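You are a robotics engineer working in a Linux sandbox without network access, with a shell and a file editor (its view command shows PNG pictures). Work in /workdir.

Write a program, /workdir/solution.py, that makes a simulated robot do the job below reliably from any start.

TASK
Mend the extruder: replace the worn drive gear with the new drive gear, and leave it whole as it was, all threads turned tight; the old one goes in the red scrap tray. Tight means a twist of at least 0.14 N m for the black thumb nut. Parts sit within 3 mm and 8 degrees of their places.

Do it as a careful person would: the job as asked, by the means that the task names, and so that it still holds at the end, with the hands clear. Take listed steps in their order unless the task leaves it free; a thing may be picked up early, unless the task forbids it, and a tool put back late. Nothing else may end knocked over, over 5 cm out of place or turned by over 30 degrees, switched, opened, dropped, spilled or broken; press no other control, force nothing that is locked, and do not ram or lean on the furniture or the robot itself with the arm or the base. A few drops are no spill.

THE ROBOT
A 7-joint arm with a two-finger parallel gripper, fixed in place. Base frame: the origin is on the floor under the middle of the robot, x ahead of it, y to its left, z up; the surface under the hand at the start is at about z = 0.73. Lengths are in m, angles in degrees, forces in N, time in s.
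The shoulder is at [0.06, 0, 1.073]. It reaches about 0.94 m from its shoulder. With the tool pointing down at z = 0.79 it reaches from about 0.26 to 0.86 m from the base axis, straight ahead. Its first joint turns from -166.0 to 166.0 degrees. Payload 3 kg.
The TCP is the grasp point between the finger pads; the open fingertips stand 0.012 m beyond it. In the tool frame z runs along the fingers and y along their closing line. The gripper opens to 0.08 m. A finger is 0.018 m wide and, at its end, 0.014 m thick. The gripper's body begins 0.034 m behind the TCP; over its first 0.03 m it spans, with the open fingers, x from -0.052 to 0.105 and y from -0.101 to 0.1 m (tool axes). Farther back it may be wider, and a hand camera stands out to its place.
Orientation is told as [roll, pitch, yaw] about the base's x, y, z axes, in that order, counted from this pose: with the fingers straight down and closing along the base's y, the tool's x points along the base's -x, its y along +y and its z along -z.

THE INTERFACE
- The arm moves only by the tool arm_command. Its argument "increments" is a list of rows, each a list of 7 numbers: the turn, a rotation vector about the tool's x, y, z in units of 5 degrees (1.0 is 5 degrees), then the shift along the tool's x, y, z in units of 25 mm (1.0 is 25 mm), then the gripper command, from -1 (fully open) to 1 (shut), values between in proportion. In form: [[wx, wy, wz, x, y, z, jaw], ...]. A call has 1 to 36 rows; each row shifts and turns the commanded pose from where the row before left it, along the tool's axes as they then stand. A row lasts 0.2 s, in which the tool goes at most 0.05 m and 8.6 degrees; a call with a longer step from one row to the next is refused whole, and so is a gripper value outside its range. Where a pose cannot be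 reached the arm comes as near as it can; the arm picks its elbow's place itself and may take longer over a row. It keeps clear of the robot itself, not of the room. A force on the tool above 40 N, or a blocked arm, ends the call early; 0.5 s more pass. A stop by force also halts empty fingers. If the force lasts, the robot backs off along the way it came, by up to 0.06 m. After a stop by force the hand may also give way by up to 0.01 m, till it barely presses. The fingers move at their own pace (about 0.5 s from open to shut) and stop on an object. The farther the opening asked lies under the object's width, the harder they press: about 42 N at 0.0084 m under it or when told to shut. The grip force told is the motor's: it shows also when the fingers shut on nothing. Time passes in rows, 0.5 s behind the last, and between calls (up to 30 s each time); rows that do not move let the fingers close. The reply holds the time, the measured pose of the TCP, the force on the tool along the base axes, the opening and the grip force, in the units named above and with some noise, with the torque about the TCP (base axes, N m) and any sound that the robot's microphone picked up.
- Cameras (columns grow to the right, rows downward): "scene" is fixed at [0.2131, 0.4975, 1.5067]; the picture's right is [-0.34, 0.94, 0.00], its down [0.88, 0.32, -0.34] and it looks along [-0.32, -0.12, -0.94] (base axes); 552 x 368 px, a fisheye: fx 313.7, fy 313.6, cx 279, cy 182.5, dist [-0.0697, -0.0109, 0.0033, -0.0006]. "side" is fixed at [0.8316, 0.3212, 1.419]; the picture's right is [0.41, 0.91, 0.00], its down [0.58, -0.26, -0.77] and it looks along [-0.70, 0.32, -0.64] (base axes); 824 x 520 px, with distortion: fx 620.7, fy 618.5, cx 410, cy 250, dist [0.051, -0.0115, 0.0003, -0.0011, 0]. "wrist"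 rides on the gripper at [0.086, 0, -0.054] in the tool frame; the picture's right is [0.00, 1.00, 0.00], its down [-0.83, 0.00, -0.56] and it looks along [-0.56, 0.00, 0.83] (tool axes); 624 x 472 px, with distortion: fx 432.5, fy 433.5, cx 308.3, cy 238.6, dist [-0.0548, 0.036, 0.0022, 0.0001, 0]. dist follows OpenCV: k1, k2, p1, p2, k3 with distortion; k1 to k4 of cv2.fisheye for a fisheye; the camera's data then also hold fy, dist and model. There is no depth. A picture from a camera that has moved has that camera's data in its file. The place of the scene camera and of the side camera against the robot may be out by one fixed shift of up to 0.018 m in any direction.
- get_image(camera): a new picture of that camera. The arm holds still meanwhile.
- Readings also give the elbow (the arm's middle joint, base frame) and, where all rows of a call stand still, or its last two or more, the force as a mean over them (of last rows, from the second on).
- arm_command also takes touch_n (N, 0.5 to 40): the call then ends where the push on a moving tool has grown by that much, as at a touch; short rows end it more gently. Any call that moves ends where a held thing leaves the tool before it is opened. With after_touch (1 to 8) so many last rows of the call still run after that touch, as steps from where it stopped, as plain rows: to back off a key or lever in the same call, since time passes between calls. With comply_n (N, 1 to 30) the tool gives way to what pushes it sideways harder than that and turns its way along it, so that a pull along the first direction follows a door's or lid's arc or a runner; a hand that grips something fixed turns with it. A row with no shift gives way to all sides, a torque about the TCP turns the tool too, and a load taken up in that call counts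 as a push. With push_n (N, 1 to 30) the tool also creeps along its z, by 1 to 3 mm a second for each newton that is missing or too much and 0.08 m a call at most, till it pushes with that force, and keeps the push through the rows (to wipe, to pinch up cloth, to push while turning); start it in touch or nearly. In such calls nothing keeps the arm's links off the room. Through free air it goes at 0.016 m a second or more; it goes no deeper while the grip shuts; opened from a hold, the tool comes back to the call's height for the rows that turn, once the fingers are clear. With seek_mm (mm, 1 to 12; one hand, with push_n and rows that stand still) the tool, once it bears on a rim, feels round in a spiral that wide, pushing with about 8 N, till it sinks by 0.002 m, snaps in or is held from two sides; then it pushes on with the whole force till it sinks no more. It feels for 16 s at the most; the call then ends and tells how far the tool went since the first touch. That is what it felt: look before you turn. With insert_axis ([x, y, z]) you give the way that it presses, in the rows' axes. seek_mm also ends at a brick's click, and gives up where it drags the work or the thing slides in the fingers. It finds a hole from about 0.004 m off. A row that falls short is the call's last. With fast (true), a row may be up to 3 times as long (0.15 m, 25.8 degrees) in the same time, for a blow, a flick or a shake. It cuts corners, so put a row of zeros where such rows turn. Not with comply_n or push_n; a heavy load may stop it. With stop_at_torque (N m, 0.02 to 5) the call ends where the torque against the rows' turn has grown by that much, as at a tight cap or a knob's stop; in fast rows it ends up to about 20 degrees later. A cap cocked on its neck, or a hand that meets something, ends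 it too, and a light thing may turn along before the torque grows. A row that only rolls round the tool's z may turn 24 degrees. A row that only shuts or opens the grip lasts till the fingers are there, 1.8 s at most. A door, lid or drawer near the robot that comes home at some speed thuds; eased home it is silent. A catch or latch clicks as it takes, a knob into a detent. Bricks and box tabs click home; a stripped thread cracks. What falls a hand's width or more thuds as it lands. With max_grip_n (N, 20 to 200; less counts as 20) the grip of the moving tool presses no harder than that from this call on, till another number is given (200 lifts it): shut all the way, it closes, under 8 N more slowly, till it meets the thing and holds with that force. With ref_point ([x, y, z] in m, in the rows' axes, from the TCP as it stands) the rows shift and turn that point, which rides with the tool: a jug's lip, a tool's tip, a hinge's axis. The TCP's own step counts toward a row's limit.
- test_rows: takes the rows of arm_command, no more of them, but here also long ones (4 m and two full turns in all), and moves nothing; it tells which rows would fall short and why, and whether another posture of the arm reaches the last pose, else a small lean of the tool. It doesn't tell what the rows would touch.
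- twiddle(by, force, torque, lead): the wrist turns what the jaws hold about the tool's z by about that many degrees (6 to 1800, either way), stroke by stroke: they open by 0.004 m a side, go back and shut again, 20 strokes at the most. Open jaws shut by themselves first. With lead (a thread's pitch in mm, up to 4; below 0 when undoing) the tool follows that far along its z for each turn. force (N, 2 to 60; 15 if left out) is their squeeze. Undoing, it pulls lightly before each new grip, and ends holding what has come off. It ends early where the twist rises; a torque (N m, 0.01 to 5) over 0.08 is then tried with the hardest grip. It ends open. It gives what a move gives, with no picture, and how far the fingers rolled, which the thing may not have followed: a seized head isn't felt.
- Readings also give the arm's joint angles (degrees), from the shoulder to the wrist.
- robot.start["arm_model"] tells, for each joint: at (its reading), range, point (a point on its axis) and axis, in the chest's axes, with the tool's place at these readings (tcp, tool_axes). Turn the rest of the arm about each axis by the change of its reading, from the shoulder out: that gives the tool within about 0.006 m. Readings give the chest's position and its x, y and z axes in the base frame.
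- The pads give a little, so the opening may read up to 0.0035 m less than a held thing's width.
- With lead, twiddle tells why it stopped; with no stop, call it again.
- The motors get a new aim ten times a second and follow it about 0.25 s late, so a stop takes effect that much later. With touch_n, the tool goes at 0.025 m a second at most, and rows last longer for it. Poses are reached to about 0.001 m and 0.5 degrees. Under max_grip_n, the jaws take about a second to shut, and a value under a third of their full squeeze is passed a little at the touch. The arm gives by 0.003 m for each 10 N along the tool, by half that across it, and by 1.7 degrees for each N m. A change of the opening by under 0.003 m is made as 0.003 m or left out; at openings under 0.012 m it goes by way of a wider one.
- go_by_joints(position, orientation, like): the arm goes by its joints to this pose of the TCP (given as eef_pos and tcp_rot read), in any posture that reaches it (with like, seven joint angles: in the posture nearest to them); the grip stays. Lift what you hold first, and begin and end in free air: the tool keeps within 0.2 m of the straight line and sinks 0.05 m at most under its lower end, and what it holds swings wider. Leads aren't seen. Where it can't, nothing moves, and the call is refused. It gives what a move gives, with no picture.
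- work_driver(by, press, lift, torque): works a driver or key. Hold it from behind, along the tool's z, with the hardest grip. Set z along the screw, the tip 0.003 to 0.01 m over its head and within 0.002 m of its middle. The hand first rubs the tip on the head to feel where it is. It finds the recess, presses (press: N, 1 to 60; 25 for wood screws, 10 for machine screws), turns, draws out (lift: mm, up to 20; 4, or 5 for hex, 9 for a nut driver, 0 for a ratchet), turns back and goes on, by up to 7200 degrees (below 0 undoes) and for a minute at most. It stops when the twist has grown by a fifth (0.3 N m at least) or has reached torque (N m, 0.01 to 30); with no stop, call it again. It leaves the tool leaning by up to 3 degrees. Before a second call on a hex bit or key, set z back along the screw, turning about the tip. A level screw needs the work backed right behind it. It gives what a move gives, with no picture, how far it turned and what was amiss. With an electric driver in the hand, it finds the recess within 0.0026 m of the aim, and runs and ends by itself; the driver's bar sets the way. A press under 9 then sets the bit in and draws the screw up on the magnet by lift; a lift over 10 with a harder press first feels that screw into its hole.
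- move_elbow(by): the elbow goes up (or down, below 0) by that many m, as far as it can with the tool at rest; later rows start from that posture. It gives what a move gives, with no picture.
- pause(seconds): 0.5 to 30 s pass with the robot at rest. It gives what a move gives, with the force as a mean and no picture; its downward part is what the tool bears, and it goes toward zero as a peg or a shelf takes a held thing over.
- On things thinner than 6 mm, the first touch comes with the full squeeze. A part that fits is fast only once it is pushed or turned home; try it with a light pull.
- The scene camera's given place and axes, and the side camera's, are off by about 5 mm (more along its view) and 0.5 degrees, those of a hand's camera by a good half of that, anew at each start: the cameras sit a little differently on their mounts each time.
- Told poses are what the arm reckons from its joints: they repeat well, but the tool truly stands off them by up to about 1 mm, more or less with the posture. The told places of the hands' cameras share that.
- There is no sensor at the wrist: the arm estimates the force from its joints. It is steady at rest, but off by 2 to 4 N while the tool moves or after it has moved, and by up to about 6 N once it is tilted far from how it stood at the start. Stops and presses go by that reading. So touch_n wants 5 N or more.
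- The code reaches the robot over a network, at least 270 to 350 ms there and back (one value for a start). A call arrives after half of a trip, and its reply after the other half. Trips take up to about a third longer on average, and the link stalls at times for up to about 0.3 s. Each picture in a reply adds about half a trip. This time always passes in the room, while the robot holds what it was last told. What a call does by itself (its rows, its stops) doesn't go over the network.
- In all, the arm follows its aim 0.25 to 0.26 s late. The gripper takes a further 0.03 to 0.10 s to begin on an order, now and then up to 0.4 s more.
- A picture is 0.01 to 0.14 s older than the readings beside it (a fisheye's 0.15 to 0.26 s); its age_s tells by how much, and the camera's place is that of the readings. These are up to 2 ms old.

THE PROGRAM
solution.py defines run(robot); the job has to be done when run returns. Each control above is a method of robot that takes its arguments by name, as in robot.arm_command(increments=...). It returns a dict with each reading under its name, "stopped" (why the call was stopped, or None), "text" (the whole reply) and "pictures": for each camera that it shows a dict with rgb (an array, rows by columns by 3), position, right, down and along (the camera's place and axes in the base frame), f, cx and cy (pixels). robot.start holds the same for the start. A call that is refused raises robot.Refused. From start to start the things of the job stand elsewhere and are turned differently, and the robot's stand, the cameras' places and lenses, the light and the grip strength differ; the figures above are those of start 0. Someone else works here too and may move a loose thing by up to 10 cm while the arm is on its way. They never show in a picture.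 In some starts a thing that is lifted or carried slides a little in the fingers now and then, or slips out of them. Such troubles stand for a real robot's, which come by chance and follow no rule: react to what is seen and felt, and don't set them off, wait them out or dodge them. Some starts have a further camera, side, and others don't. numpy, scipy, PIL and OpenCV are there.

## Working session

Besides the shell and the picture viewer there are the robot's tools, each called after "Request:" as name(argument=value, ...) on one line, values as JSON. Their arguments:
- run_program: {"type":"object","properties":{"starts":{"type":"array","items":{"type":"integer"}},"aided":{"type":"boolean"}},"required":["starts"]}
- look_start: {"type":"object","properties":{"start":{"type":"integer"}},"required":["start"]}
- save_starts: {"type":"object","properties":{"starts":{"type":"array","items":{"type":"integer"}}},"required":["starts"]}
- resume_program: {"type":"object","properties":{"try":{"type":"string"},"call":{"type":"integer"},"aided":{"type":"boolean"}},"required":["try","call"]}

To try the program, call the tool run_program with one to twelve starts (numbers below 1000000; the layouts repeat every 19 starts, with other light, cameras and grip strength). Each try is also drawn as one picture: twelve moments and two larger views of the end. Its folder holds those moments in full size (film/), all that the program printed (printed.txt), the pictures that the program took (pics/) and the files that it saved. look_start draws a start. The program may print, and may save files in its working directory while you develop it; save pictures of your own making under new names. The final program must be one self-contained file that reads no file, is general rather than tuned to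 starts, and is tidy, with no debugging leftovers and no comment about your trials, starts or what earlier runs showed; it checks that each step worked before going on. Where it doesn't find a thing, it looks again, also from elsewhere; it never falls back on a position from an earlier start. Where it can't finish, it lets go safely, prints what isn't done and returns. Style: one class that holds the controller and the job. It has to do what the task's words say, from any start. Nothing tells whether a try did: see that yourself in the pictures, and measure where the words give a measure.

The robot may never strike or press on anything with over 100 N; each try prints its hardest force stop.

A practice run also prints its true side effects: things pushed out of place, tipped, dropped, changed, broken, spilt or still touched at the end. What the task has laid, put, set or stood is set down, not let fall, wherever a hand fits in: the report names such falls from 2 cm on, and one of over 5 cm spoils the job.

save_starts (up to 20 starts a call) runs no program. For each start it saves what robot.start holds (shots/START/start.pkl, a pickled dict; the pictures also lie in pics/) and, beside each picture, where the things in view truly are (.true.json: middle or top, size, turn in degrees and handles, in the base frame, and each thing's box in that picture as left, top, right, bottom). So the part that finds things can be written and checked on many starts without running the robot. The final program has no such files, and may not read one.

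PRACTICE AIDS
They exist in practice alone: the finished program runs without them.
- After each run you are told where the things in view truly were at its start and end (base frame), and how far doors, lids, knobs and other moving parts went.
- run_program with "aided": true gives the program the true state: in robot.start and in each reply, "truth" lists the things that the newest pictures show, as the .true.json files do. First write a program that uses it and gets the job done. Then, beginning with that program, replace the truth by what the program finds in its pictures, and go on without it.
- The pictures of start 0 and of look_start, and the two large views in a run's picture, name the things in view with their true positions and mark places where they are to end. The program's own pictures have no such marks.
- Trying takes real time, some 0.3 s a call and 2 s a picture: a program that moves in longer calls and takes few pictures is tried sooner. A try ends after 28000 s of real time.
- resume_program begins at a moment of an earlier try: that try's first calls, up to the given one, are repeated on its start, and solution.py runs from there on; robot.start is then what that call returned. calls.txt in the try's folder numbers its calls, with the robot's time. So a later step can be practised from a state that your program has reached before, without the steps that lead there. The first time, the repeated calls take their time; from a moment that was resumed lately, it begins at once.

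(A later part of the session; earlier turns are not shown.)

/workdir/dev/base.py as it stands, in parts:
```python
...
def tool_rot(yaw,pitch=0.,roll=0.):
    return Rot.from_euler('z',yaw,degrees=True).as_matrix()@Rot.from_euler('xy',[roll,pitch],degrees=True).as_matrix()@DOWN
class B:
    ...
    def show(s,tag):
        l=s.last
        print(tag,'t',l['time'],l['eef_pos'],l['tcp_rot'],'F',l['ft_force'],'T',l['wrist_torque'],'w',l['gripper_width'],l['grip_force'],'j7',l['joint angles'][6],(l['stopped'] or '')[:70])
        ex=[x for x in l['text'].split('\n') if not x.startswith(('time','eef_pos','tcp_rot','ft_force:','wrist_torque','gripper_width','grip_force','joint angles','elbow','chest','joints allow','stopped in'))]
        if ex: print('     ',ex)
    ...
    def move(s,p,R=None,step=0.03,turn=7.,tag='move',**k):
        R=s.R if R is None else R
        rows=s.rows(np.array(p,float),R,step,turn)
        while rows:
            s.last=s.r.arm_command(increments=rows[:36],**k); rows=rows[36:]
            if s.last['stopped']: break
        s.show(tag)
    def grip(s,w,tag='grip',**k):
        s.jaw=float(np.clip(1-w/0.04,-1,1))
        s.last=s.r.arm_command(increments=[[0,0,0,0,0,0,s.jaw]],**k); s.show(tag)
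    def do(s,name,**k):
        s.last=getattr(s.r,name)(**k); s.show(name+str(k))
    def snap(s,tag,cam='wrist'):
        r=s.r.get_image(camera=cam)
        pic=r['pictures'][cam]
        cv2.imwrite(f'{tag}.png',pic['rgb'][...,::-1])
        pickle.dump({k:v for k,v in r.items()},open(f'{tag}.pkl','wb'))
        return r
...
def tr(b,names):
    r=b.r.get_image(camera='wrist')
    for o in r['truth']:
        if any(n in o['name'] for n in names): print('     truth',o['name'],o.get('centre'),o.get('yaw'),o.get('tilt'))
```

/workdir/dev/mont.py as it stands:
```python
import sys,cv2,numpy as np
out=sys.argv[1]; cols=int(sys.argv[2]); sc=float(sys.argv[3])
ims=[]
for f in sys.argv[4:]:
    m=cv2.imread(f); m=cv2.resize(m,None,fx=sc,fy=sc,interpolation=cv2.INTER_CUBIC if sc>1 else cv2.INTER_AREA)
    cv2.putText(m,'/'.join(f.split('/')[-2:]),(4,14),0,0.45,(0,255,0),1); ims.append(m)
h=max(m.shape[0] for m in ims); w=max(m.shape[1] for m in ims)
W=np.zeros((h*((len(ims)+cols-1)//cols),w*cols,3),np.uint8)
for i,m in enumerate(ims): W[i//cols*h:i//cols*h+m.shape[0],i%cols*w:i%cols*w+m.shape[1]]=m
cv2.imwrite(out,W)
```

Request:
resume_program(try="005_start0", call=57, aided=true)

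```text
start 0: the program ran to its end; ended at 595 s after 114 calls; force stops 0; side effects: none; picture: runs/006_start0/film.png
truly, at the start (base frame, m): new drive gear middle [0.188, 0.586, 0.739], turned -101.0 degrees; extruder cover middle [0.284, 0.69, 0.801], turned -11.0 degrees; black thumb nut middle [0.245, 0.697, 0.813], turned -11.0 degrees; black thumb nut middle [0.322, 0.682, 0.813], turned -11.0 degrees; feed knob middle [0.284, 0.69, 0.817], turned -11.0 degrees; worn drive gear middle [0.284, 0.69, 0.786], turned -11.0 degrees; red scrap tray top [0.474, 0.673, 0.734], turned -11.0 degrees
truly, at the end (base frame, m): new drive gear middle [0.188, 0.586, 0.739], turned -101.0 degrees; extruder cover middle [0.275, 0.489, 0.734], turned -11.0 degrees; black thumb nut middle [0.246, 0.545, 0.737], turned -102.0 degrees; black thumb nut middle [0.294, 0.536, 0.737], turned -84.0 degrees; feed knob middle [0.344, 0.578, 0.739], turned -11.0 degrees; worn drive gear middle [0.474, 0.673, 0.743], turned -11.0 degrees; red scrap tray top [0.474, 0.673, 0.734], turned -11.0 degrees; red scrap tray middle [0.474, 0.673, 0.742], turned -11.0 degrees
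0.0132 42.3 j7 1.8 
move t 551.2 [0.2837, 0.6899, 0.8047] [0.1, -0.2, 79.0] F [-0.3, -3.5, -1.3] T [0.14, -0.31, -0.05] w 0.0132 42.0 j7 1.6 
move t 553.0 [0.2836, 0.6894, 0.8078] [0.0, -0.2, 79.0] F [2.4, -1.9, -1.2] T [0.19, -0.05, -0.18] w 0.0132 42.4 j7 1.5 
move t 554.8 [0.2837, 0.6897, 0.8111] [0.0, 0.0, 79.0] F [1.5, -1.8, -1.6] T [0.04, -0.07, -0.08] w 0.0132 41.9 j7 1.5 
move t 556.4 [0.2835, 0.6898, 0.8137] [0.0, 0.0, 79.0] F [1.1, -3.4, -0.7] T [0.18, 0.09, -0.05] w 0.0132 42.6 j7 1.5 
move t 558.1 [0.2836, 0.6898, 0.8169] [0.0, 0.0, 79.0] F [2.0, -2.2, -1.1] T [0.35, 0.08, -0.06] w 0.0132 41.9 j7 1.5 
move t 560.9 [0.2831, 0.6901, 0.8605] [0.0, 0.0, 79.0] F [0.0, -1.4, -1.6] T [0.25, 0.15, -0.01] w 0.0132 41.5 j7 1.1 
     truth worn drive gear [0.283, 0.69, 0.852] -11.0 0
move t 564.3 [0.4732, 0.6731, 0.8596] [0.1, 0.0, 79.0] F [-1.4, -0.9, 0.3] T [0.05, -0.13, 0.05] w 0.0132 42.4 j7 -15.7 
move t 566.0 [0.4743, 0.6723, 0.7654] [0.0, -0.1, 79.0] F [-1.1, -0.5, 0.4] T [0.21, 0.0, 0.04] w 0.0132 41.8 j7 -16.0 
move t 569.0 [0.4745, 0.673, 0.7514] [0.0, 0.0, 79.0] F [-1.1, -0.2, 0.3] T [0.14, -0.04, 0.14] w 0.0132 41.7 j7 -16.3 stopped in row 10: the force on the tool changed by as much as was ask
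     truth worn drive gear [0.474, 0.673, 0.744] -11.0 0
grip t 571.6 [0.4746, 0.673, 0.7514] [0.0, 0.0, 79.0] F [-0.9, 0.0, 0.2] T [0.1, -0.01, 0.13] w 0.0302 0.1 j7 -16.3 
      ['mean force: [-0.89, -0.07, 0.0]']
move t 572.9 [0.474, 0.6732, 0.7798] [0.0, 0.3, 78.9] F [-0.4, -1.3, -1.1] T [0.3, 0.1, -0.06] w 0.0302 0.0 j7 -15.9 
     truth worn drive gear [0.474, 0.673, 0.743] -11.0 0
move t 575.5 [0.4734, 0.6725, 0.859] [0.0, 0.2, 78.9] F [-1.4, -1.1, 0.7] T [0.15, -0.07, 0.13] w 0.0302 0.2 j7 -15.6 
grip t 576.9 [0.4734, 0.6727, 0.8596] [-0.1, 0.2, 78.9] F [-1.3, -1.7, 1.0] T [0.17, -0.02, 0.12] w 0.0798 0.0 j7 -15.6 
      ['mean force: [-1.25, -1.66, 1.12]']
move t 580.4 [0.2772, 0.6914, 0.8635] [-0.2, 0.1, 169.1] F [-0.2, -0.5, -0.1] T [0.25, 0.12, 0.0] w 0.0798 0.0 j7 -81.8 
move t 583.3 [0.2791, 0.6958, 0.8631] [-0.1, -0.2, 124.0] F [-1.1, -1.2, -0.1] T [0.19, -0.04, 0.0] w 0.0798 0.0 j7 -40.5 
move t 587.5 [0.2901, 0.6943, 0.8636] [0.0, 0.1, 33.9] F [-0.7, -1.6, -1.4] T [0.25, 0.13, -0.05] w 0.0798 0.0 j7 41.5 
move t 590.5 [0.2849, 0.697, 0.8626] [-0.2, 0.1, 79.2] F [0.1, -0.5, 0.2] T [0.08, 0.06, 0.06] w 0.0798 0.0 j7 0.6 
move t 593.8 [0.2436, 0.4832, 0.9767] [-0.1, 0.0, 79.0] F [-0.5, -1.1, -0.9] T [0.2, 0.23, 0.09] w 0.0798 0.2 j7 -9.0
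```

```bash
cd /workdir; cat runs/006_start0/printed.txt
```

```text
move t 260.2 [0.3222, 0.6811, 0.8602] [0.2, -0.2, -80.4] F [0.3, -0.6, -1.3] T [0.13, 0.18, -0.09] w 0.0187 42.1 j7 -189.9 
move t 264.3 [0.3219, 0.6819, 0.8611] [-0.1, 0.0, 169.5] F [-0.3, -1.0, -0.2] T [0.28, 0.07, -0.08] w 0.0187 41.9 j7 -87.0 
     truth black thumb nut [0.245, 0.697, 0.813] -11.0 0
     truth black thumb nut [0.322, 0.682, 0.853] -84.0 0
move t 267.5 [0.2931, 0.534, 0.8599] [0.2, 0.0, 168.6] F [-0.4, 0.2, -1.0] T [0.08, 0.19, -0.01] w 0.0187 42.1 j7 -85.5 
move t 269.2 [0.2956, 0.5358, 0.7593] [-0.3, 0.0, 169.1] F [-0.1, -0.1, -0.2] T [0.09, 0.13, 0.06] w 0.0187 41.9 j7 -80.0 
move t 272.2 [0.294, 0.5354, 0.7447] [-0.3, 0.0, 169.0] F [0.6, -1.2, 0.7] T [0.15, 0.24, 0.03] w 0.0187 42.4 j7 -79.1 stopped in row 11: the force on the tool changed by as much as was ask
     truth black thumb nut [0.294, 0.536, 0.737] -84.0 0
grip t 274.8 [0.294, 0.5354, 0.7447] [-0.3, 0.0, 169.0] F [0.7, -1.2, -0.2] T [0.16, 0.25, 0.01] w 0.0357 0.1 j7 -79.1 
      ['mean force: [0.65, -1.13, -0.13]']
move t 276.2 [0.2945, 0.5351, 0.7802] [0.2, 0.3, 169.0] F [-1.0, -1.1, 0.5] T [0.15, -0.08, -0.07] w 0.0357 0.1 j7 -80.7 
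     truth black thumb nut [0.294, 0.536, 0.737] -84.0 0
move t 278.8 [0.2943, 0.5346, 0.8601] [0.2, -0.1, 169.0] F [-0.6, -0.8, -1.1] T [0.19, 0.12, -0.09] w 0.0357 0.1 j7 -85.6 
move t 280.9 [0.2465, 0.698, 0.8601] [0.0, 0.0, 168.9] F [-0.6, 0.2, -0.8] T [0.11, -0.08, -0.01] w 0.0357 0.1 j7 -79.2 
move t 282.8 [0.2444, 0.6973, 0.8197] [-0.1, 0.0, 169.0] F [-0.2, -0.5, 1.1] T [0.13, 0.03, 0.03] w 0.0357 0.0 j7 -78.4 
grip t 284.1 [0.2444, 0.6971, 0.8199] [0.0, -0.1, 169.0] F [-0.2, -0.8, 1.3] T [0.12, 0.09, 0.01] w 0.0189 42.1 j7 -78.4 
      ['mean force: [-0.26, -0.78, 1.22]']
turn t 285.2 [0.2444, 0.6969, 0.8199] [0.0, 0.0, 179.2] F [-2.1, -0.3, 0.5] T [0.07, 0.1, 0.04] w 0.0189 41.7 j7 -87.8 
turn t 287.8 [0.2452, 0.6959, 0.8201] [0.0, -0.1, -100.6] F [-0.5, -8.5, -0.3] T [0.16, 0.12, 0.09] w 0.0189 42.3 j7 -162.7 
grip t 289.5 [0.2452, 0.6959, 0.8201] [0.0, -0.1, -100.4] F [-1.1, -1.3, 0.3] T [0.29, 0.09, 0.0] w 0.03 0.1 j7 -162.9 
      ['mean force: [-0.83, -1.62, -0.24]']
move t 292.9 [0.2447, 0.6985, 0.8203] [-0.3, -0.2, 168.1] F [0.4, -0.6, -0.2] T [0.11, 0.2, -0.07] w 0.03 0.0 j7 -77.8 
     truth black thumb nut [0.245, 0.697, 0.813] 79.0 0
     truth black thumb nut [0.294, 0.536, 0.737] -84.0 0
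twiddle{'by': -1800, 'force': 20, 'lead': -0.8} t 355.3 [0.2455, 0.6967, 0.8214] [0.0, 0.2, -70.9] F [-2.2, -1.0, -1.2] T [0.14, -0.01, -0.01] w 0.0315 0.1 j7 -191.2 
      ['mean force: [-2.22, -0.97, -1.18]', 'fingers rolled: -840.0', 'strokes: 6']
twiddle{'by': -1800, 'force': 20, 'lead': -0.8} t 425.5 [0.2456, 0.6966, 0.8232] [0.0, -0.7, -70.6] F [-0.8, -0.1, -0.8] T [0.1, 0.06, -0.11] w 0.0315 0.1 j7 -191.6 
      ['mean force: [-0.97, -0.24, -0.83]', 'fingers rolled: -900.0', 'strokes: 6']
twiddle{'by': -1800, 'force': 20, 'lead': -0.8} t 455.4 [0.2459, 0.697, 0.8295] [-0.1, -0.7, -70.6] F [-0.6, -0.9, 0.0] T [0.25, 0.05, -0.1] w 0.0195 20.2 j7 -191.8 it has come off its thread and is still held
      ['fingers rolled: -360.0', 'strokes: 3', 'stopped: it has come off its thread and is still held']
     truth black thumb nut [0.246, 0.697, 0.823] 18.0 1
     truth black thumb nut [0.294, 0.536, 0.737] -84.0 0
move t 458.3 [0.2464, 0.6965, 0.8598] [0.0, -0.6, -70.6] F [-1.2, -0.9, -1.0] T [0.2, 0.02, 0.02] w 0.0191 41.7 j7 -192.3 
move t 462.9 [0.2463, 0.6967, 0.8602] [0.0, 0.0, 169.5] F [-1.2, -1.4, -2.0] T [0.31, -0.13, 0.03] w 0.0191 41.7 j7 -80.3 
move t 465.1 [0.2438, 0.5437, 0.8596] [0.0, -0.1, 169.0] F [-0.9, -0.4, 0.7] T [0.18, 0.1, -0.02] w 0.0191 42.4 j7 -80.9 
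move t 466.7 [0.2456, 0.545, 0.7598] [0.0, 0.0, 168.5] F [-0.8, -2.4, 0.0] T [0.27, 0.04, 0.11] w 0.0191 42.4 j7 -74.1 
move t 469.9 [0.2456, 0.5449, 0.7432] [0.0, -0.1, 169.0] F [-1.1, -0.5, 1.8] T [-0.02, 0.15, 0.09] w 0.0191 41.9 j7 -73.7 stopped in row 11: the force on the tool changed by as much as was ask
     truth black thumb nut [0.246, 0.545, 0.737] -102.0 0
     truth black thumb nut [0.294, 0.536, 0.737] -84.0 0
grip t 472.3 [0.2456, 0.5449, 0.7433] [0.0, -0.1, 169.0] F [-1.1, -0.3, 1.1] T [0.02, 0.14, 0.07] w 0.0361 0.1 j7 -73.7 
      ['mean force: [-1.1, -0.23, 1.18]']
move t 473.6 [0.2451, 0.5443, 0.7794] [0.1, -0.1, 169.0] F [-1.2, -0.8, -0.8] T [0.32, 0.09, -0.03] w 0.0361 0.1 j7 -75.5 
     truth black thumb nut [0.246, 0.545, 0.737] -102.0 0
     truth black thumb nut [0.294, 0.536, 0.737] -84.0 0
move t 476.4 [0.2451, 0.5443, 0.8602] [0.0, -0.1, 169.0] F [-1.1, -2.8, -0.7] T [0.23, 0.04, -0.09] w 0.0361 0.0 j7 -80.5 
grip t 478.3 [0.2449, 0.5445, 0.8598] [-0.1, 0.2, 169.0] F [-0.3, -1.5, -0.6] T [0.23, 0.11, 0.01] w 0.08 0.1 j7 -80.1 
      ['mean force: [-0.55, -1.71, -0.64]']
move t 481.8 [0.2849, 0.6974, 0.8634] [-0.1, 0.0, 79.0] F [-0.7, -4.7, 0.1] T [0.63, 0.0, -0.01] w 0.08 0.0 j7 0.6 
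move t 485.0 [0.2794, 0.6958, 0.8635] [0.2, 0.1, 124.2] F [-1.1, -1.6, 0.0] T [0.18, 0.1, -0.06] w 0.08 0.0 j7 -40.7 
move t 487.8 [0.2764, 0.691, 0.863] [-0.1, -0.1, 168.9] F [-1.9, -0.9, -0.4] T [0.04, -0.03, 0.1] w 0.08 0.1 j7 -81.6 
grip t 489.7 [0.2763, 0.6912, 0.8635] [-0.1, -0.1, 168.8] F [-2.0, -0.9, -0.4] T [0.05, -0.04, 0.11] w 0.0378 0.0 j7 -81.5 
      ['mean force: [-1.91, -0.87, -0.36]']
move t 490.8 [0.2837, 0.6902, 0.8602] [-0.2, -0.1, 168.8] F [-2.0, -1.4, 0.9] T [0.18, -0.08, -0.03] w 0.0378 0.1 j7 -82.1 
move t 493.9 [0.2838, 0.6892, 0.8071] [0.4, 0.1, 169.3] F [-1.6, -1.0, 1.1] T [0.24, -0.05, 0.08] w 0.0378 0.1 j7 -81.7 
grip t 495.2 [0.284, 0.6898, 0.8076] [0.4, 0.1, 169.3] F [-1.6, -2.2, 0.0] T [0.37, -0.12, 0.04] w 0.0254 41.8 j7 -81.8 
      ['mean force: [-1.6, -1.9, 0.59]']
move t 497.9 [0.284, 0.6896, 0.8121] [-0.1, -0.1, 169.3] F [-0.7, -1.1, -0.5] T [0.24, 0.02, -0.1] w 0.0254 41.4 j7 -81.9 
move t 500.1 [0.2838, 0.6898, 0.8166] [-0.2, 0.2, 168.9] F [-1.2, -1.0, -1.0] T [0.33, -0.02, -0.13] w 0.0254 41.7 j7 -81.3 
move t 502.3 [0.2837, 0.6896, 0.8218] [-0.2, 0.1, 168.9] F [-0.6, -1.8, -1.9] T [0.33, 0.08, -0.14] w 0.0254 42.0 j7 -81.4 
move t 504.4 [0.2836, 0.6899, 0.8264] [0.0, -0.3, 168.9] F [-1.4, -0.4, -0.4] T [0.1, 0.01, -0.22] w 0.0254 41.8 j7 -81.8 
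move t 506.1 [0.2841, 0.6899, 0.8606] [0.4, 0.0, 168.9] F [-0.7, -0.4, -0.2] T [0.12, 0.08, -0.04] w 0.0254 42.1 j7 -82.3 
     truth extruder cover [0.284, 0.69, 0.854] -11.0 0
move t 509.6 [0.2751, 0.487, 0.8585] [-0.2, 0.3, 168.9] F [0.1, -2.5, 0.9] T [0.3, 0.23, 0.09] w 0.0254 41.9 j7 -85.2 
move t 511.4 [0.2745, 0.4884, 0.7605] [0.2, -0.2, 168.9] F [-1.2, -3.1, -0.1] T [0.41, 0.03, 0.01] w 0.0254 42.3 j7 -77.8 
move t 514.8 [0.2749, 0.4885, 0.7422] [-0.1, 0.0, 169.3] F [0.1, -2.0, 1.7] T [0.33, 0.22, 0.13] w 0.0254 41.9 j7 -76.5 stopped in row 12: the force on the tool changed by as much as was ask
     truth extruder cover [0.275, 0.489, 0.736] -11.0 0
grip t 517.2 [0.275, 0.4885, 0.7422] [-0.1, 0.0, 169.3] F [-0.1, -2.5, 1.0] T [0.39, 0.22, 0.12] w 0.0435 0.0 j7 -76.5 
      ['mean force: [-0.12, -2.25, 1.22]']
move t 518.5 [0.2751, 0.4871, 0.7804] [-0.3, 0.0, 168.8] F [-0.5, -0.9, 0.3] T [0.21, 0.1, 0.07] w 0.0435 0.1 j7 -78.7 
     truth extruder cover [0.275, 0.489, 0.734] -11.0 0
move t 521.2 [0.2748, 0.4882, 0.859] [0.3, -0.1, 168.9] F [-1.0, -0.5, -1.4] T [0.13, -0.03, 0.0] w 0.0435 0.0 j7 -85.9 
grip t 522.5 [0.2745, 0.4887, 0.8594] [0.3, -0.1, 169.2] F [-0.4, -1.9, -0.6] T [0.32, 0.01, -0.06] w 0.0796 0.0 j7 -86.2 
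      ['mean force: [-0.59, -1.52, -0.51]']
move t 524.8 [0.2767, 0.6913, 0.8634] [0.2, 0.0, 169.2] F [-0.8, -2.8, 0.1] T [0.33, 0.1, -0.13] w 0.0796 0.1 j7 -81.9 
move t 527.8 [0.2801, 0.6957, 0.8636] [-0.3, -0.1, 123.4] F [-0.6, -0.3, -0.6] T [0.12, 0.08, -0.03] w 0.0796 0.1 j7 -39.7 
move t 531.9 [0.289, 0.6945, 0.8637] [0.2, -0.1, 34.3] F [-0.5, -1.8, -0.1] T [0.24, 0.2, -0.01] w 0.0796 0.0 j7 41.4 
move t 534.9 [0.2851, 0.6977, 0.8627] [0.1, 0.2, 79.2] F [-0.2, -2.0, 0.4] T [0.32, 0.12, 0.01] w 0.0796 0.1 j7 0.5 
grip t 537.0 [0.2852, 0.6977, 0.8628] [0.1, 0.2, 79.0] F [-0.3, -2.2, 0.5] T [0.32, 0.11, -0.02] w 0.0237 0.0 j7 0.7 
      ['mean force: [-0.33, -2.16, 0.45]']
move t 538.1 [0.2847, 0.6896, 0.8595] [0.1, 0.1, 79.0] F [0.2, -1.1, 1.5] T [0.31, 0.25, 0.07] w 0.0237 0.0 j7 0.8 
move t 542.0 [0.2835, 0.6899, 0.7948] [-0.3, -0.1, 79.0] F [-0.3, -0.3, 3.0] T [0.25, 0.03, 0.12] w 0.0235 0.0 j7 1.9 
grip t 543.8 [0.2836, 0.6896, 0.7944] [-0.1, 0.0, 78.9] F [1.0, -1.2, 3.1] T [0.25, 0.11, 0.13] w 0.0132 42.0 j7 1.8 
      ['mean force: [0.92, -0.78, 3.37]']
move t 546.2 [0.2836, 0.6897, 0.7972] [-0.1, -0.1, 78.9] F [2.4, 0.6, -1.4] T [0.26, -0.01, 0.02] w 0.0132 42.3 j7 1.8 
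move t 547.9 [0.2836, 0.6899, 0.7993] [-0.1, 0.0, 79.4] F [0.9, -3.1, -0.8] T [0.24, -0.14, -0.06] w 0.0132 42.3 j7 1.3 
move t 549.5 [0.2836, 0.6896, 0.8017] [-0.1, 0.1, 78.9] F [2.4, -2.5, -0.6] T [0.28, -0.12, 0.0] w 0.0132 42.3 j7 1.8 
move t 551.2 [0.2837, 0.6899, 0.8047] [0.1, -0.2, 79.0] F [-0.3, -3.5, -1.3] T [0.14, -0.31, -0.05] w 0.0132 42.0 j7 1.6 
move t 553.0 [0.2836, 0.6894, 0.8078] [0.0, -0.2, 79.0] F [2.4, -1.9, -1.2] T [0.19, -0.05, -0.18] w 0.0132 42.4 j7 1.5 
move t 554.8 [0.2837, 0.6897, 0.8111] [0.0, 0.0, 79.0] F [1.5, -1.8, -1.6] T [0.04, -0.07, -0.08] w 0.0132 41.9 j7 1.5 
move t 556.4 [0.2835, 0.6898, 0.8137] [0.0, 0.0, 79.0] F [1.1, -3.4, -0.7] T [0.18, 0.09, -0.05] w 0.0132 42.6 j7 1.5 
move t 558.1 [0.2836, 0.6898, 0.8169] [0.0, 0.0, 79.0] F [2.0, -2.2, -1.1] T [0.35, 0.08, -0.06] w 0.0132 41.9 j7 1.5 
move t 560.9 [0.2831, 0.6901, 0.8605] [0.0, 0.0, 79.0] F [0.0, -1.4, -1.6] T [0.25, 0.15, -0.01] w 0.0132 41.5 j7 1.1 
     truth worn drive gear [0.283, 0.69, 0.852] -11.0 0
move t 564.3 [0.4732, 0.6731, 0.8596] [0.1, 0.0, 79.0] F [-1.4, -0.9, 0.3] T [0.05, -0.13, 0.05] w 0.0132 42.4 j7 -15.7 
move t 566.0 [0.4743, 0.6723, 0.7654] [0.0, -0.1, 79.0] F [-1.1, -0.5, 0.4] T [0.21, 0.0, 0.04] w 0.0132 41.8 j7 -16.0 
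move t 569.0 [0.4745, 0.673, 0.7514] [0.0, 0.0, 79.0] F [-1.1, -0.2, 0.3] T [0.14, -0.04, 0.14] w 0.0132 41.7 j7 -16.3 stopped in row 10: the force on the tool changed by as much as was ask
     truth worn drive gear [0.474, 0.673, 0.744] -11.0 0
grip t 571.6 [0.4746, 0.673, 0.7514] [0.0, 0.0, 79.0] F [-0.9, 0.0, 0.2] T [0.1, -0.01, 0.13] w 0.0302 0.1 j7 -16.3 
      ['mean force: [-0.89, -0.07, 0.0]']
move t 572.9 [0.474, 0.6732, 0.7798] [0.0, 0.3, 78.9] F [-0.4, -1.3, -1.1] T [0.3, 0.1, -0.06] w 0.0302 0.0 j7 -15.9 
     truth worn drive gear [0.474, 0.673, 0.743] -11.0 0
move t 575.5 [0.4734, 0.6725, 0.859] [0.0, 0.2, 78.9] F [-1.4, -1.1, 0.7] T [0.15, -0.07, 0.13] w 0.0302 0.2 j7 -15.6 
grip t 576.9 [0.4734, 0.6727, 0.8596] [-0.1, 0.2, 78.9] F [-1.3, -1.7, 1.0] T [0.17, -0.02, 0.12] w 0.0798 0.0 j7 -15.6 
      ['mean force: [-1.25, -1.66, 1.12]']
move t 580.4 [0.2772, 0.6914, 0.8635] [-0.2, 0.1, 169.1] F [-0.2, -0.5, -0.1] T [0.25, 0.12, 0.0] w 0.0798 0.0 j7 -81.8 
move t 583.3 [0.2791, 0.6958, 0.8631] [-0.1, -0.2, 124.0] F [-1.1, -1.2, -0.1] T [0.19, -0.04, 0.0] w 0.0798 0.0 j7 -40.5 
move t 587.5 [0.2901, 0.6943, 0.8636] [0.0, 0.1, 33.9] F [-0.7, -1.6, -1.4] T [0.25, 0.13, -0.05] w 0.0798 0.0 j7 41.5 
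move t 590.5 [0.2849, 0.697, 0.8626] [-0.2, 0.1, 79.2] F [0.1, -0.5, 0.2] T [0.08, 0.06, 0.06] w 0.0798 0.0 j7 0.6 
move t 593.8 [0.2436, 0.4832, 0.9767] [-0.1, 0.0, 79.0] F [-0.5, -1.1, -0.9] T [0.2, 0.23, 0.09] w 0.0798 0.2 j7 -9.0 
```

```bash
cd /workdir/runs/006_start0;  python3 ../../dev/mont.py ../../dev/a.png 3 0.95 nut_held.png nut_left.png c0.png c1.png c2.png c3.png c4.png cover_put.png cover_left.png; python3 ../../dev/mont.py ../../dev/b.png 3 0.95 w0.png w1.png w3.png w5.png w6.png worn_left.png s0.png s3.png s4.png; tail -1 calls.txt
```

```text
171 594.2 s get_image
```

View /workdir/dev/a.png

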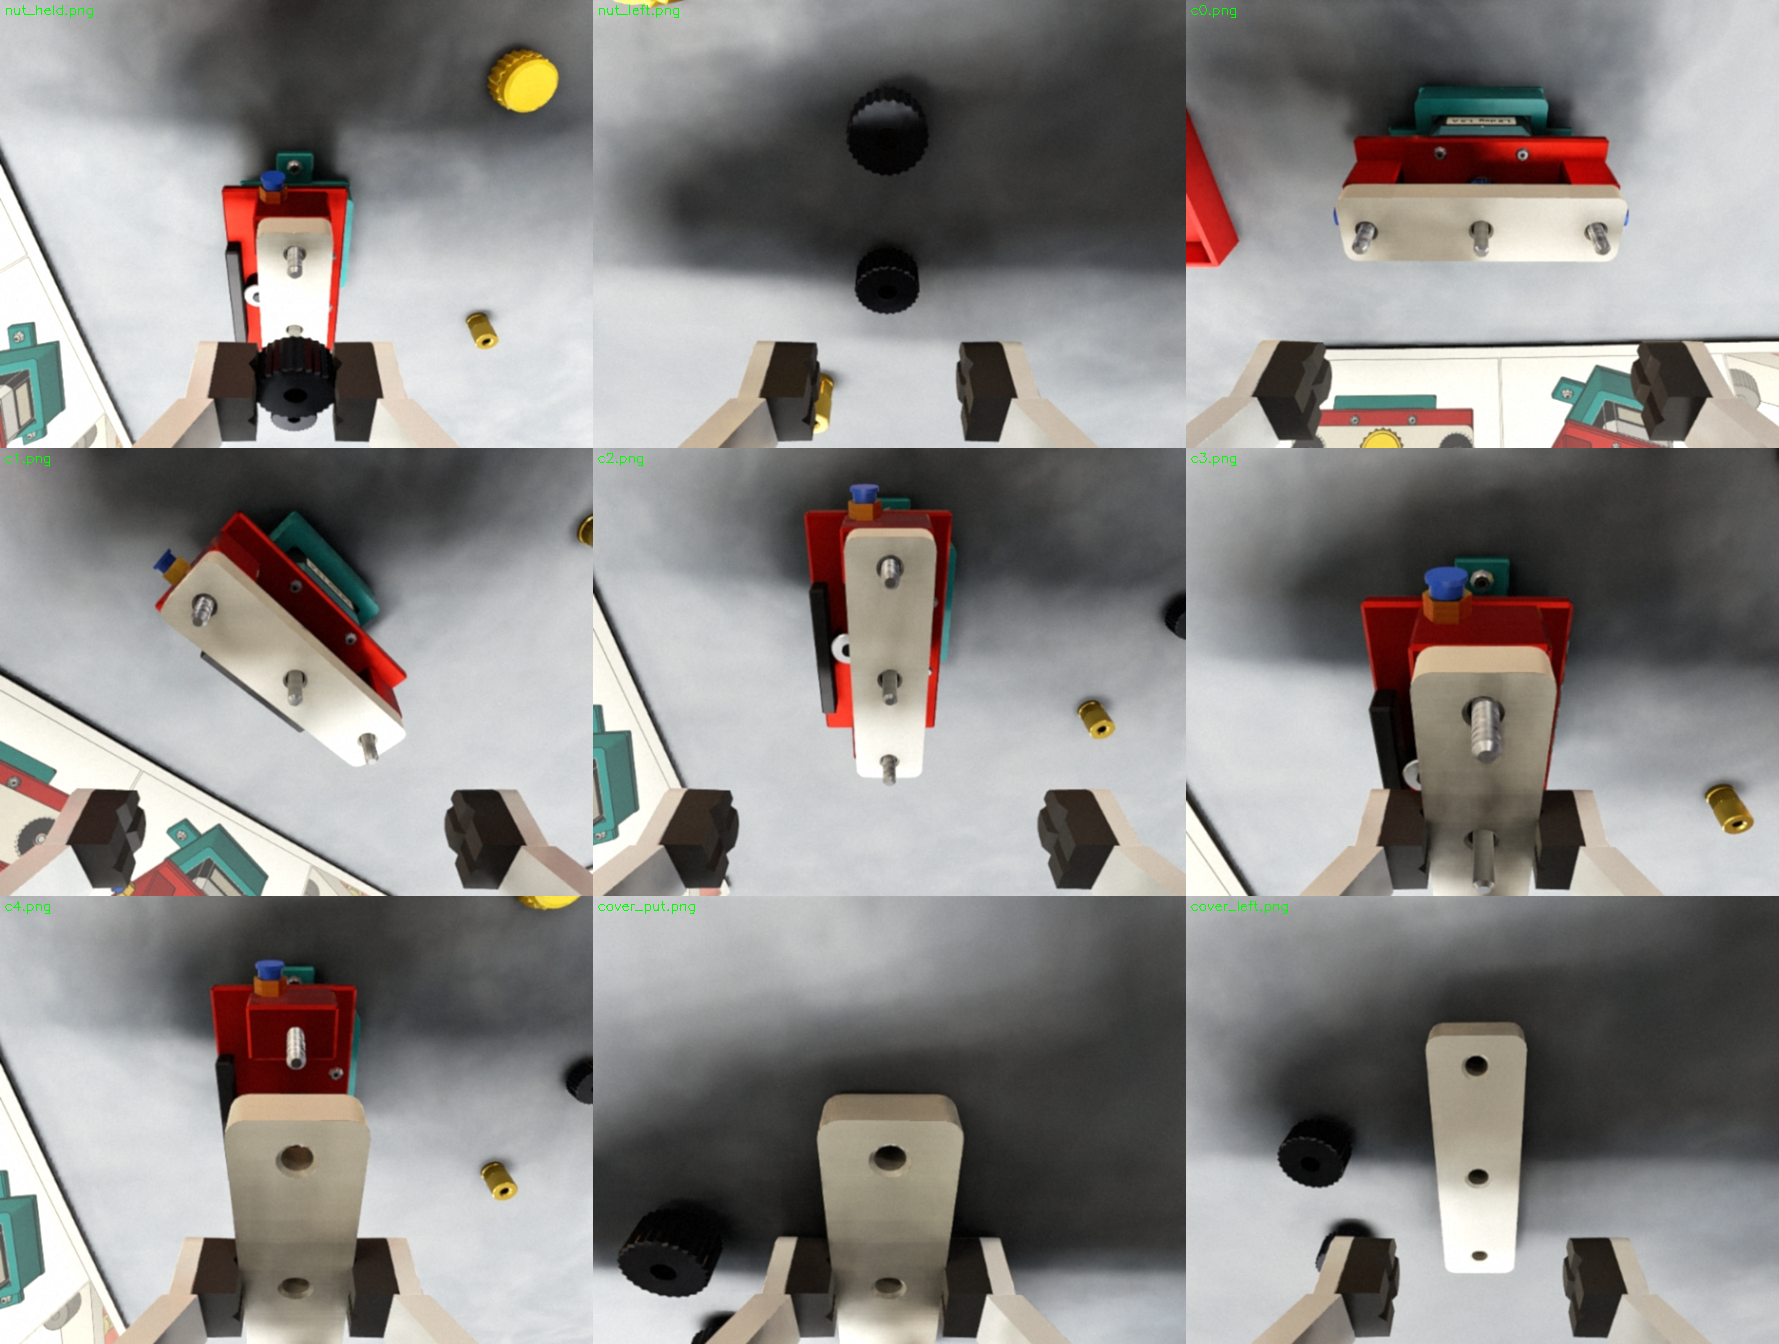

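View /workdir/dev/b.png

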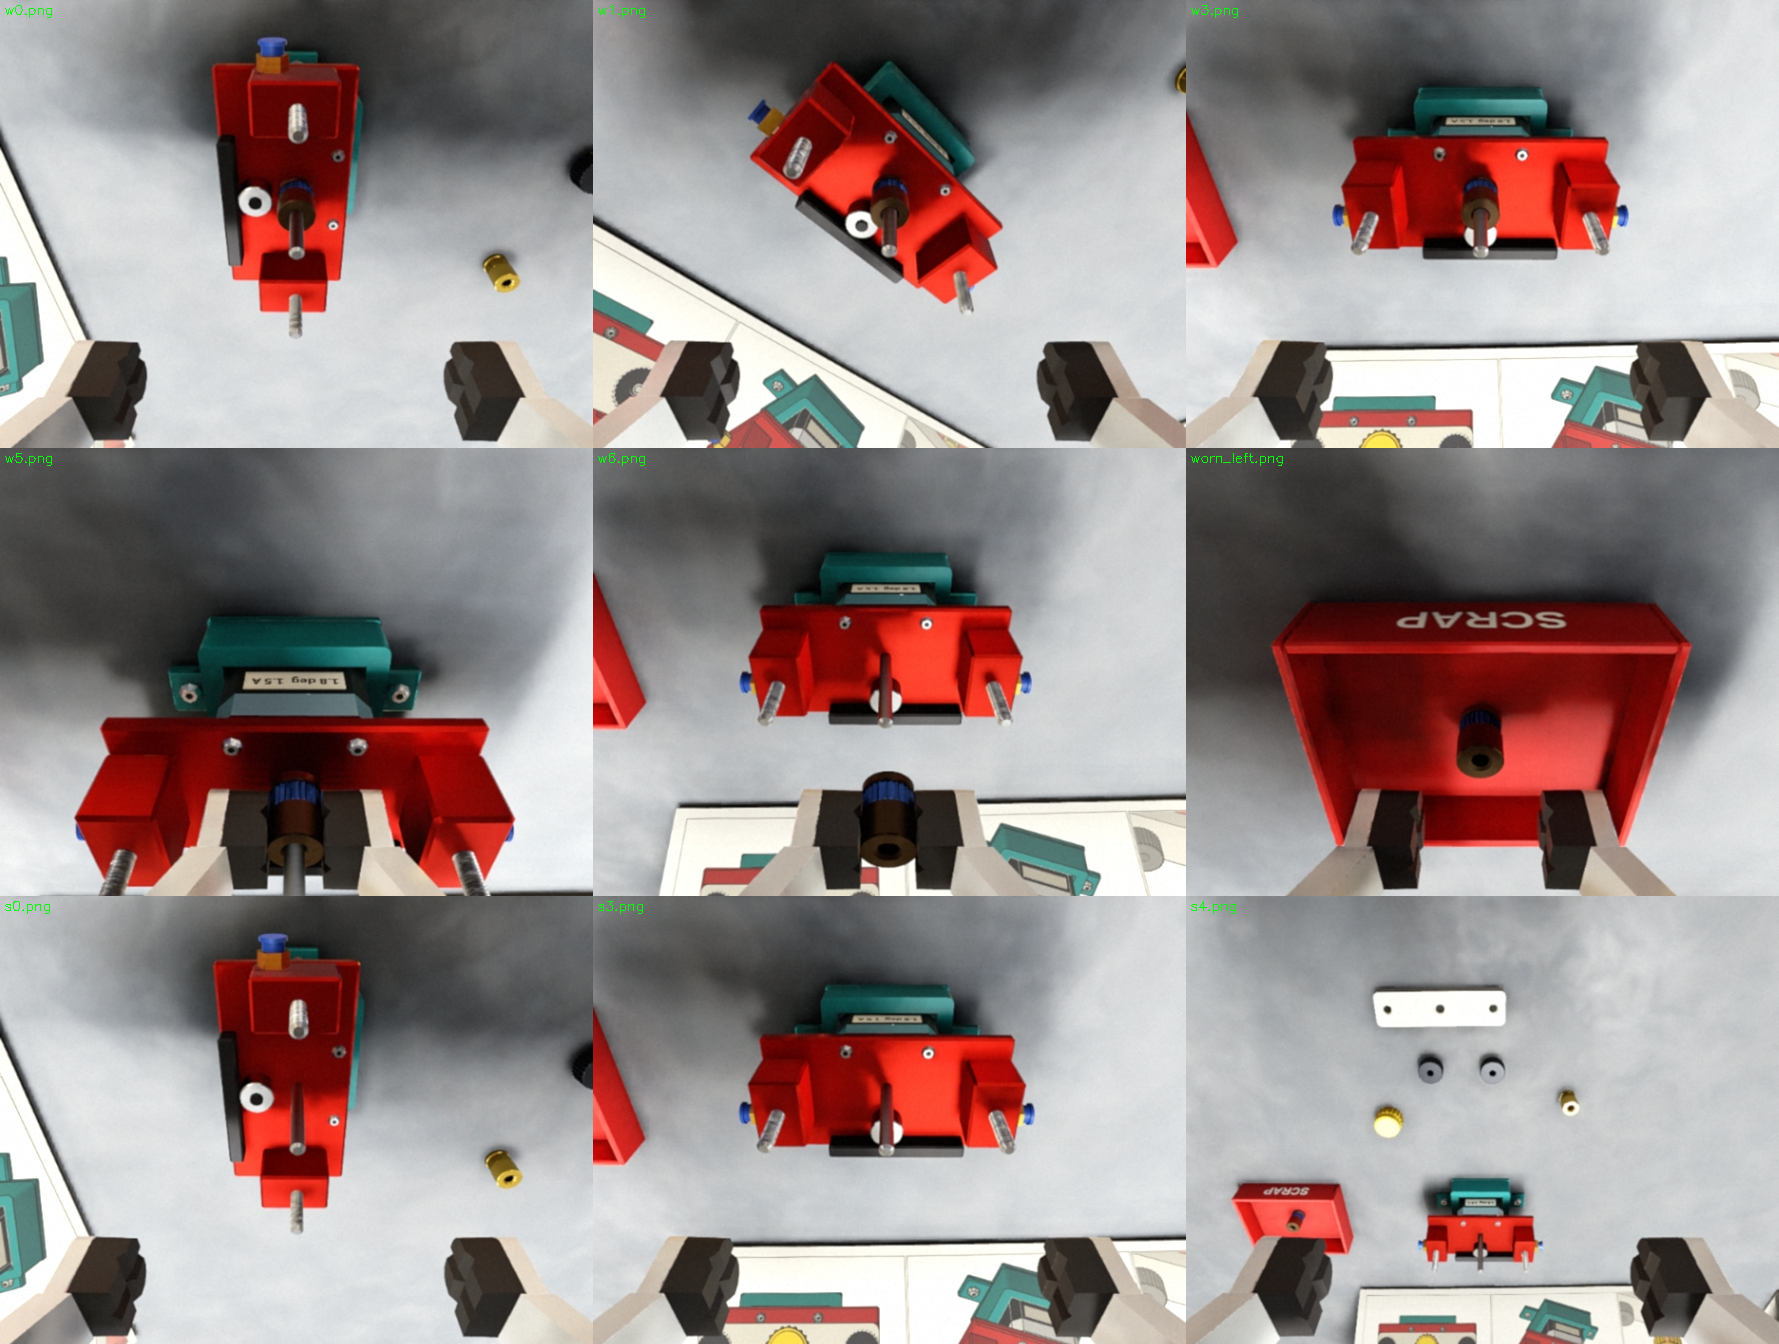

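```bash
cd /workdir; cat > dev/e5.py <<'E'
def run(robot):
    b=B(robot)
    C=np.array([0.2837,0.6898,0.801]); ey=-11
    ux=np.array([np.cos(np.radians(ey)),np.sin(np.radians(ey)),0]); uy=np.array([-ux[1],ux[0],0])
    at=lambda x,y,z: np.array([C[0],C[1],z])+ux*x+uy*y
    R=tool_rot(ey+180); R9=tool_rot(ey+90)
    def pick(xy,z,R,w,name):
        b.jaw=1-w/0.04
        b.move([*xy,0.86],R)
        b.move([*xy,0.78],R)
        b.move([*xy,z],R,step=0.005,touch_n=8)
        b.grip(0)
        b.snap(name+'_grip')
        b.move([*xy,0.86],R)
        tr(b,[name])
    pick([0.188,0.586],0.7475,R9,0.034,'new')
    b.move(at(0,0,0.86),R9)
    b.move(at(0,0,0.845),R9,step=0.005)
    b.snap('new_above');tr(b,['new'])
    b.move(at(0,0,0.790),R9,step=0.002,touch_n=8)
    b.snap('new_in');tr(b,['new'])
    b.last=robot.arm_command(increments=[[0,0,0,0,0,0,1.]]*10,push_n=12); b.show('push')
    tr(b,['new'])
    b.grip(0.024)
    b.move(at(0,0,0.86),R9,step=0.01)
    b.snap('new_left');tr(b,['new'])
    pick([0.275,0.4887],0.7435,R,0.046,'cover')
    b.move(at(0,0,0.86),R)
    b.move(at(0,0,0.84),R,step=0.005)
    b.snap('cover_above');tr(b,['cover'])
    b.move(at(0,0,0.80),R,step=0.002,touch_n=8)
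    b.snap('cover_in');tr(b,['cover'])
    b.grip(0.038)
    b.move(at(0,0,0.86),R,step=0.01)
    tr(b,['cover'])
    pick([0.294,0.536],0.744,R,0.04,'nut')
    b.move(at(0.039,0,0.86),R)
    b.move(at(0.039,0,0.84),R,step=0.005)
    b.snap('nut_above');tr(b,['nut'])
    b.move(at(0.039,0,0.81),R,step=0.002,touch_n=6)
    b.snap('nut_in');tr(b,['nut'])
    for i in range(6):
        b.do('twiddle',by=1800,force=20,lead=0.8,torque=0.2)
        tr(b,['nut'])
        if b.last['stopped']: break
    print(b.last['text'])
E
cat dev/base.py dev/e5.py > solution.py
```

```text
(no output)
```

Request:
resume_program(try="006_start0", call=171, aided=true)

```text
start 0: the program ran to its end; ended at 822 s after 57 calls; force stops 0; side effects: none; picture: runs/007_start0/film.png
truly, at the start (base frame, m): new drive gear middle [0.188, 0.586, 0.739], turned -101.0 degrees; extruder cover middle [0.284, 0.69, 0.801], turned -11.0 degrees; black thumb nut middle [0.245, 0.697, 0.813], turned -11.0 degrees; black thumb nut middle [0.322, 0.682, 0.813], turned -11.0 degrees; feed knob middle [0.284, 0.69, 0.817], turned -11.0 degrees; worn drive gear middle [0.284, 0.69, 0.786], turned -11.0 degrees; red scrap tray top [0.474, 0.673, 0.734], turned -11.0 degrees
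truly, at the end (base frame, m): new drive gear middle [0.283, 0.69, 0.786], turned -92.0 degrees; extruder cover middle [0.283, 0.69, 0.801], turned -12.0 degrees; black thumb nut middle [0.322, 0.682, 0.813], turned -87.0 degrees; feed knob middle [0.344, 0.578, 0.739], turned -11.0 degrees; red scrap tray top [0.474, 0.673, 0.734], turned -11.0 degrees; red scrap tray middle [0.474, 0.673, 0.742], turned -11.0 degrees; extruder leaflet middle [0.265, 0.937, 0.863], turned -9.0 degrees; grey relay middle [-0.099, 0.766, 0.753], turned -11.0 degrees; fuse holder middle [-0.098, 0.77, 0.738], turned -11.0 degrees; green terminal plug middle [-0.088, 0.819, 0.748], turned -11.0 degrees
 ['mean force: [-1.37, -1.66, 0.68]']
move t 657.5 [0.2931, 0.5363, 0.8611] [0.1, 0.2, 169.2] F [-1.4, -2.0, -2.4] T [0.28, 0.06, -0.03] w 0.0187 41.6 j7 -83.7 
     truth black thumb nut [0.246, 0.545, 0.737] -102.0 0
     truth black thumb nut [0.293, 0.537, 0.854] -84.0 0
move t 660.0 [0.3227, 0.6823, 0.86] [-0.3, 0.1, 168.7] F [0.0, -1.4, 0.3] T [0.25, 0.0, -0.14] w 0.0187 41.9 j7 -84.5 
move t 661.9 [0.3221, 0.6823, 0.84] [0.0, -0.4, 169.2] F [-1.0, -1.5, 0.3] T [0.21, -0.05, 0.2] w 0.0187 42.5 j7 -85.0 
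     truth black thumb nut [0.246, 0.545, 0.737] -102.0 0
     truth black thumb nut [0.322, 0.682, 0.833] -84.0 1
move t 665.9 [0.3222, 0.6819, 0.8241] [0.0, -0.3, 169.2] F [-1.6, -2.2, 1.2] T [0.27, -0.07, 0.0] w 0.0187 41.8 j7 -84.8 stopped in row 10: the force on the tool changed by as much as was ask
     truth black thumb nut [0.246, 0.545, 0.737] -102.0 0
     truth black thumb nut [0.322, 0.682, 0.818] -84.0 0
twiddle{'by': 1800, 'force': 20, 'lead': 0.8, 'torque': 0.2} t 727.5 [0.3224, 0.6816, 0.8212] [0.2, 0.6, -42.3] F [-0.9, -1.1, -0.2] T [0.33, -0.09, -0.09] w 0.0302 0.0 j7 108.9 
      ['mean force: [-0.99, -1.1, -0.13]', 'fingers rolled: 1110.0', 'strokes: 7']
     truth black thumb nut [0.322, 0.682, 0.815] -117.0 0
twiddle{'by': 1800, 'force': 20, 'lead': 0.8, 'torque': 0.2} t 797.6 [0.322, 0.6818, 0.8186] [0.6, 0.4, -42.4] F [0.3, -2.0, -0.5] T [0.35, 0.19, -0.04] w 0.0304 0.0 j7 109.2 
      ['mean force: [0.35, -1.97, -0.46]', 'fingers rolled: 1080.0', 'strokes: 7']
     truth black thumb nut [0.322, 0.682, 0.813] -86.0 0
twiddle{'by': 1800, 'force': 20, 'lead': 0.8, 'torque': 0.2} t 821.7 [0.3219, 0.6819, 0.8186] [-0.2, -0.4, 146.2] F [0.9, -1.1, -0.1] T [0.19, 0.19, -0.05] w 0.0313 0.1 j7 -62.6 the twist at the wrist rose to the torque asked for
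      ['mean force: [0.92, -1.16, -0.02]', 'fingers rolled: 42.0', 'strokes: 2', 'stopped: the twist at the wrist rose to the torque asked for']
     truth black thumb nut [0.322, 0.682, 0.813] -87.0 0
time: 821.7
eef_pos: [0.3219, 0.6819, 0.8186]
tcp_rot: [-0.2, -0.4, 146.2]
ft_force: [0.9, -1.1, -0.1]
mean force: [0.92, -1.16, -0.02]
wrist_torque: [0.19, 0.19, -0.05]
gripper_width: 0.0313
grip_force: 0.1
joint angles: [47.3, 55.1, 29.3, 79.0, -29.5, 53.2, -62.6]
elbow: [0.2339, 0.2481, 1.195]
chest position: [-0.0001, -0.0, 1.0729]
chest axes: [[1.0, 0.0, 0.0], [0.0, 1.0, 0.0], [0.0, 0.0, 1.0]]
fingers rolled: 42.0
strokes: 2
stopped: the twist at the wrist rose to the torque asked for
```

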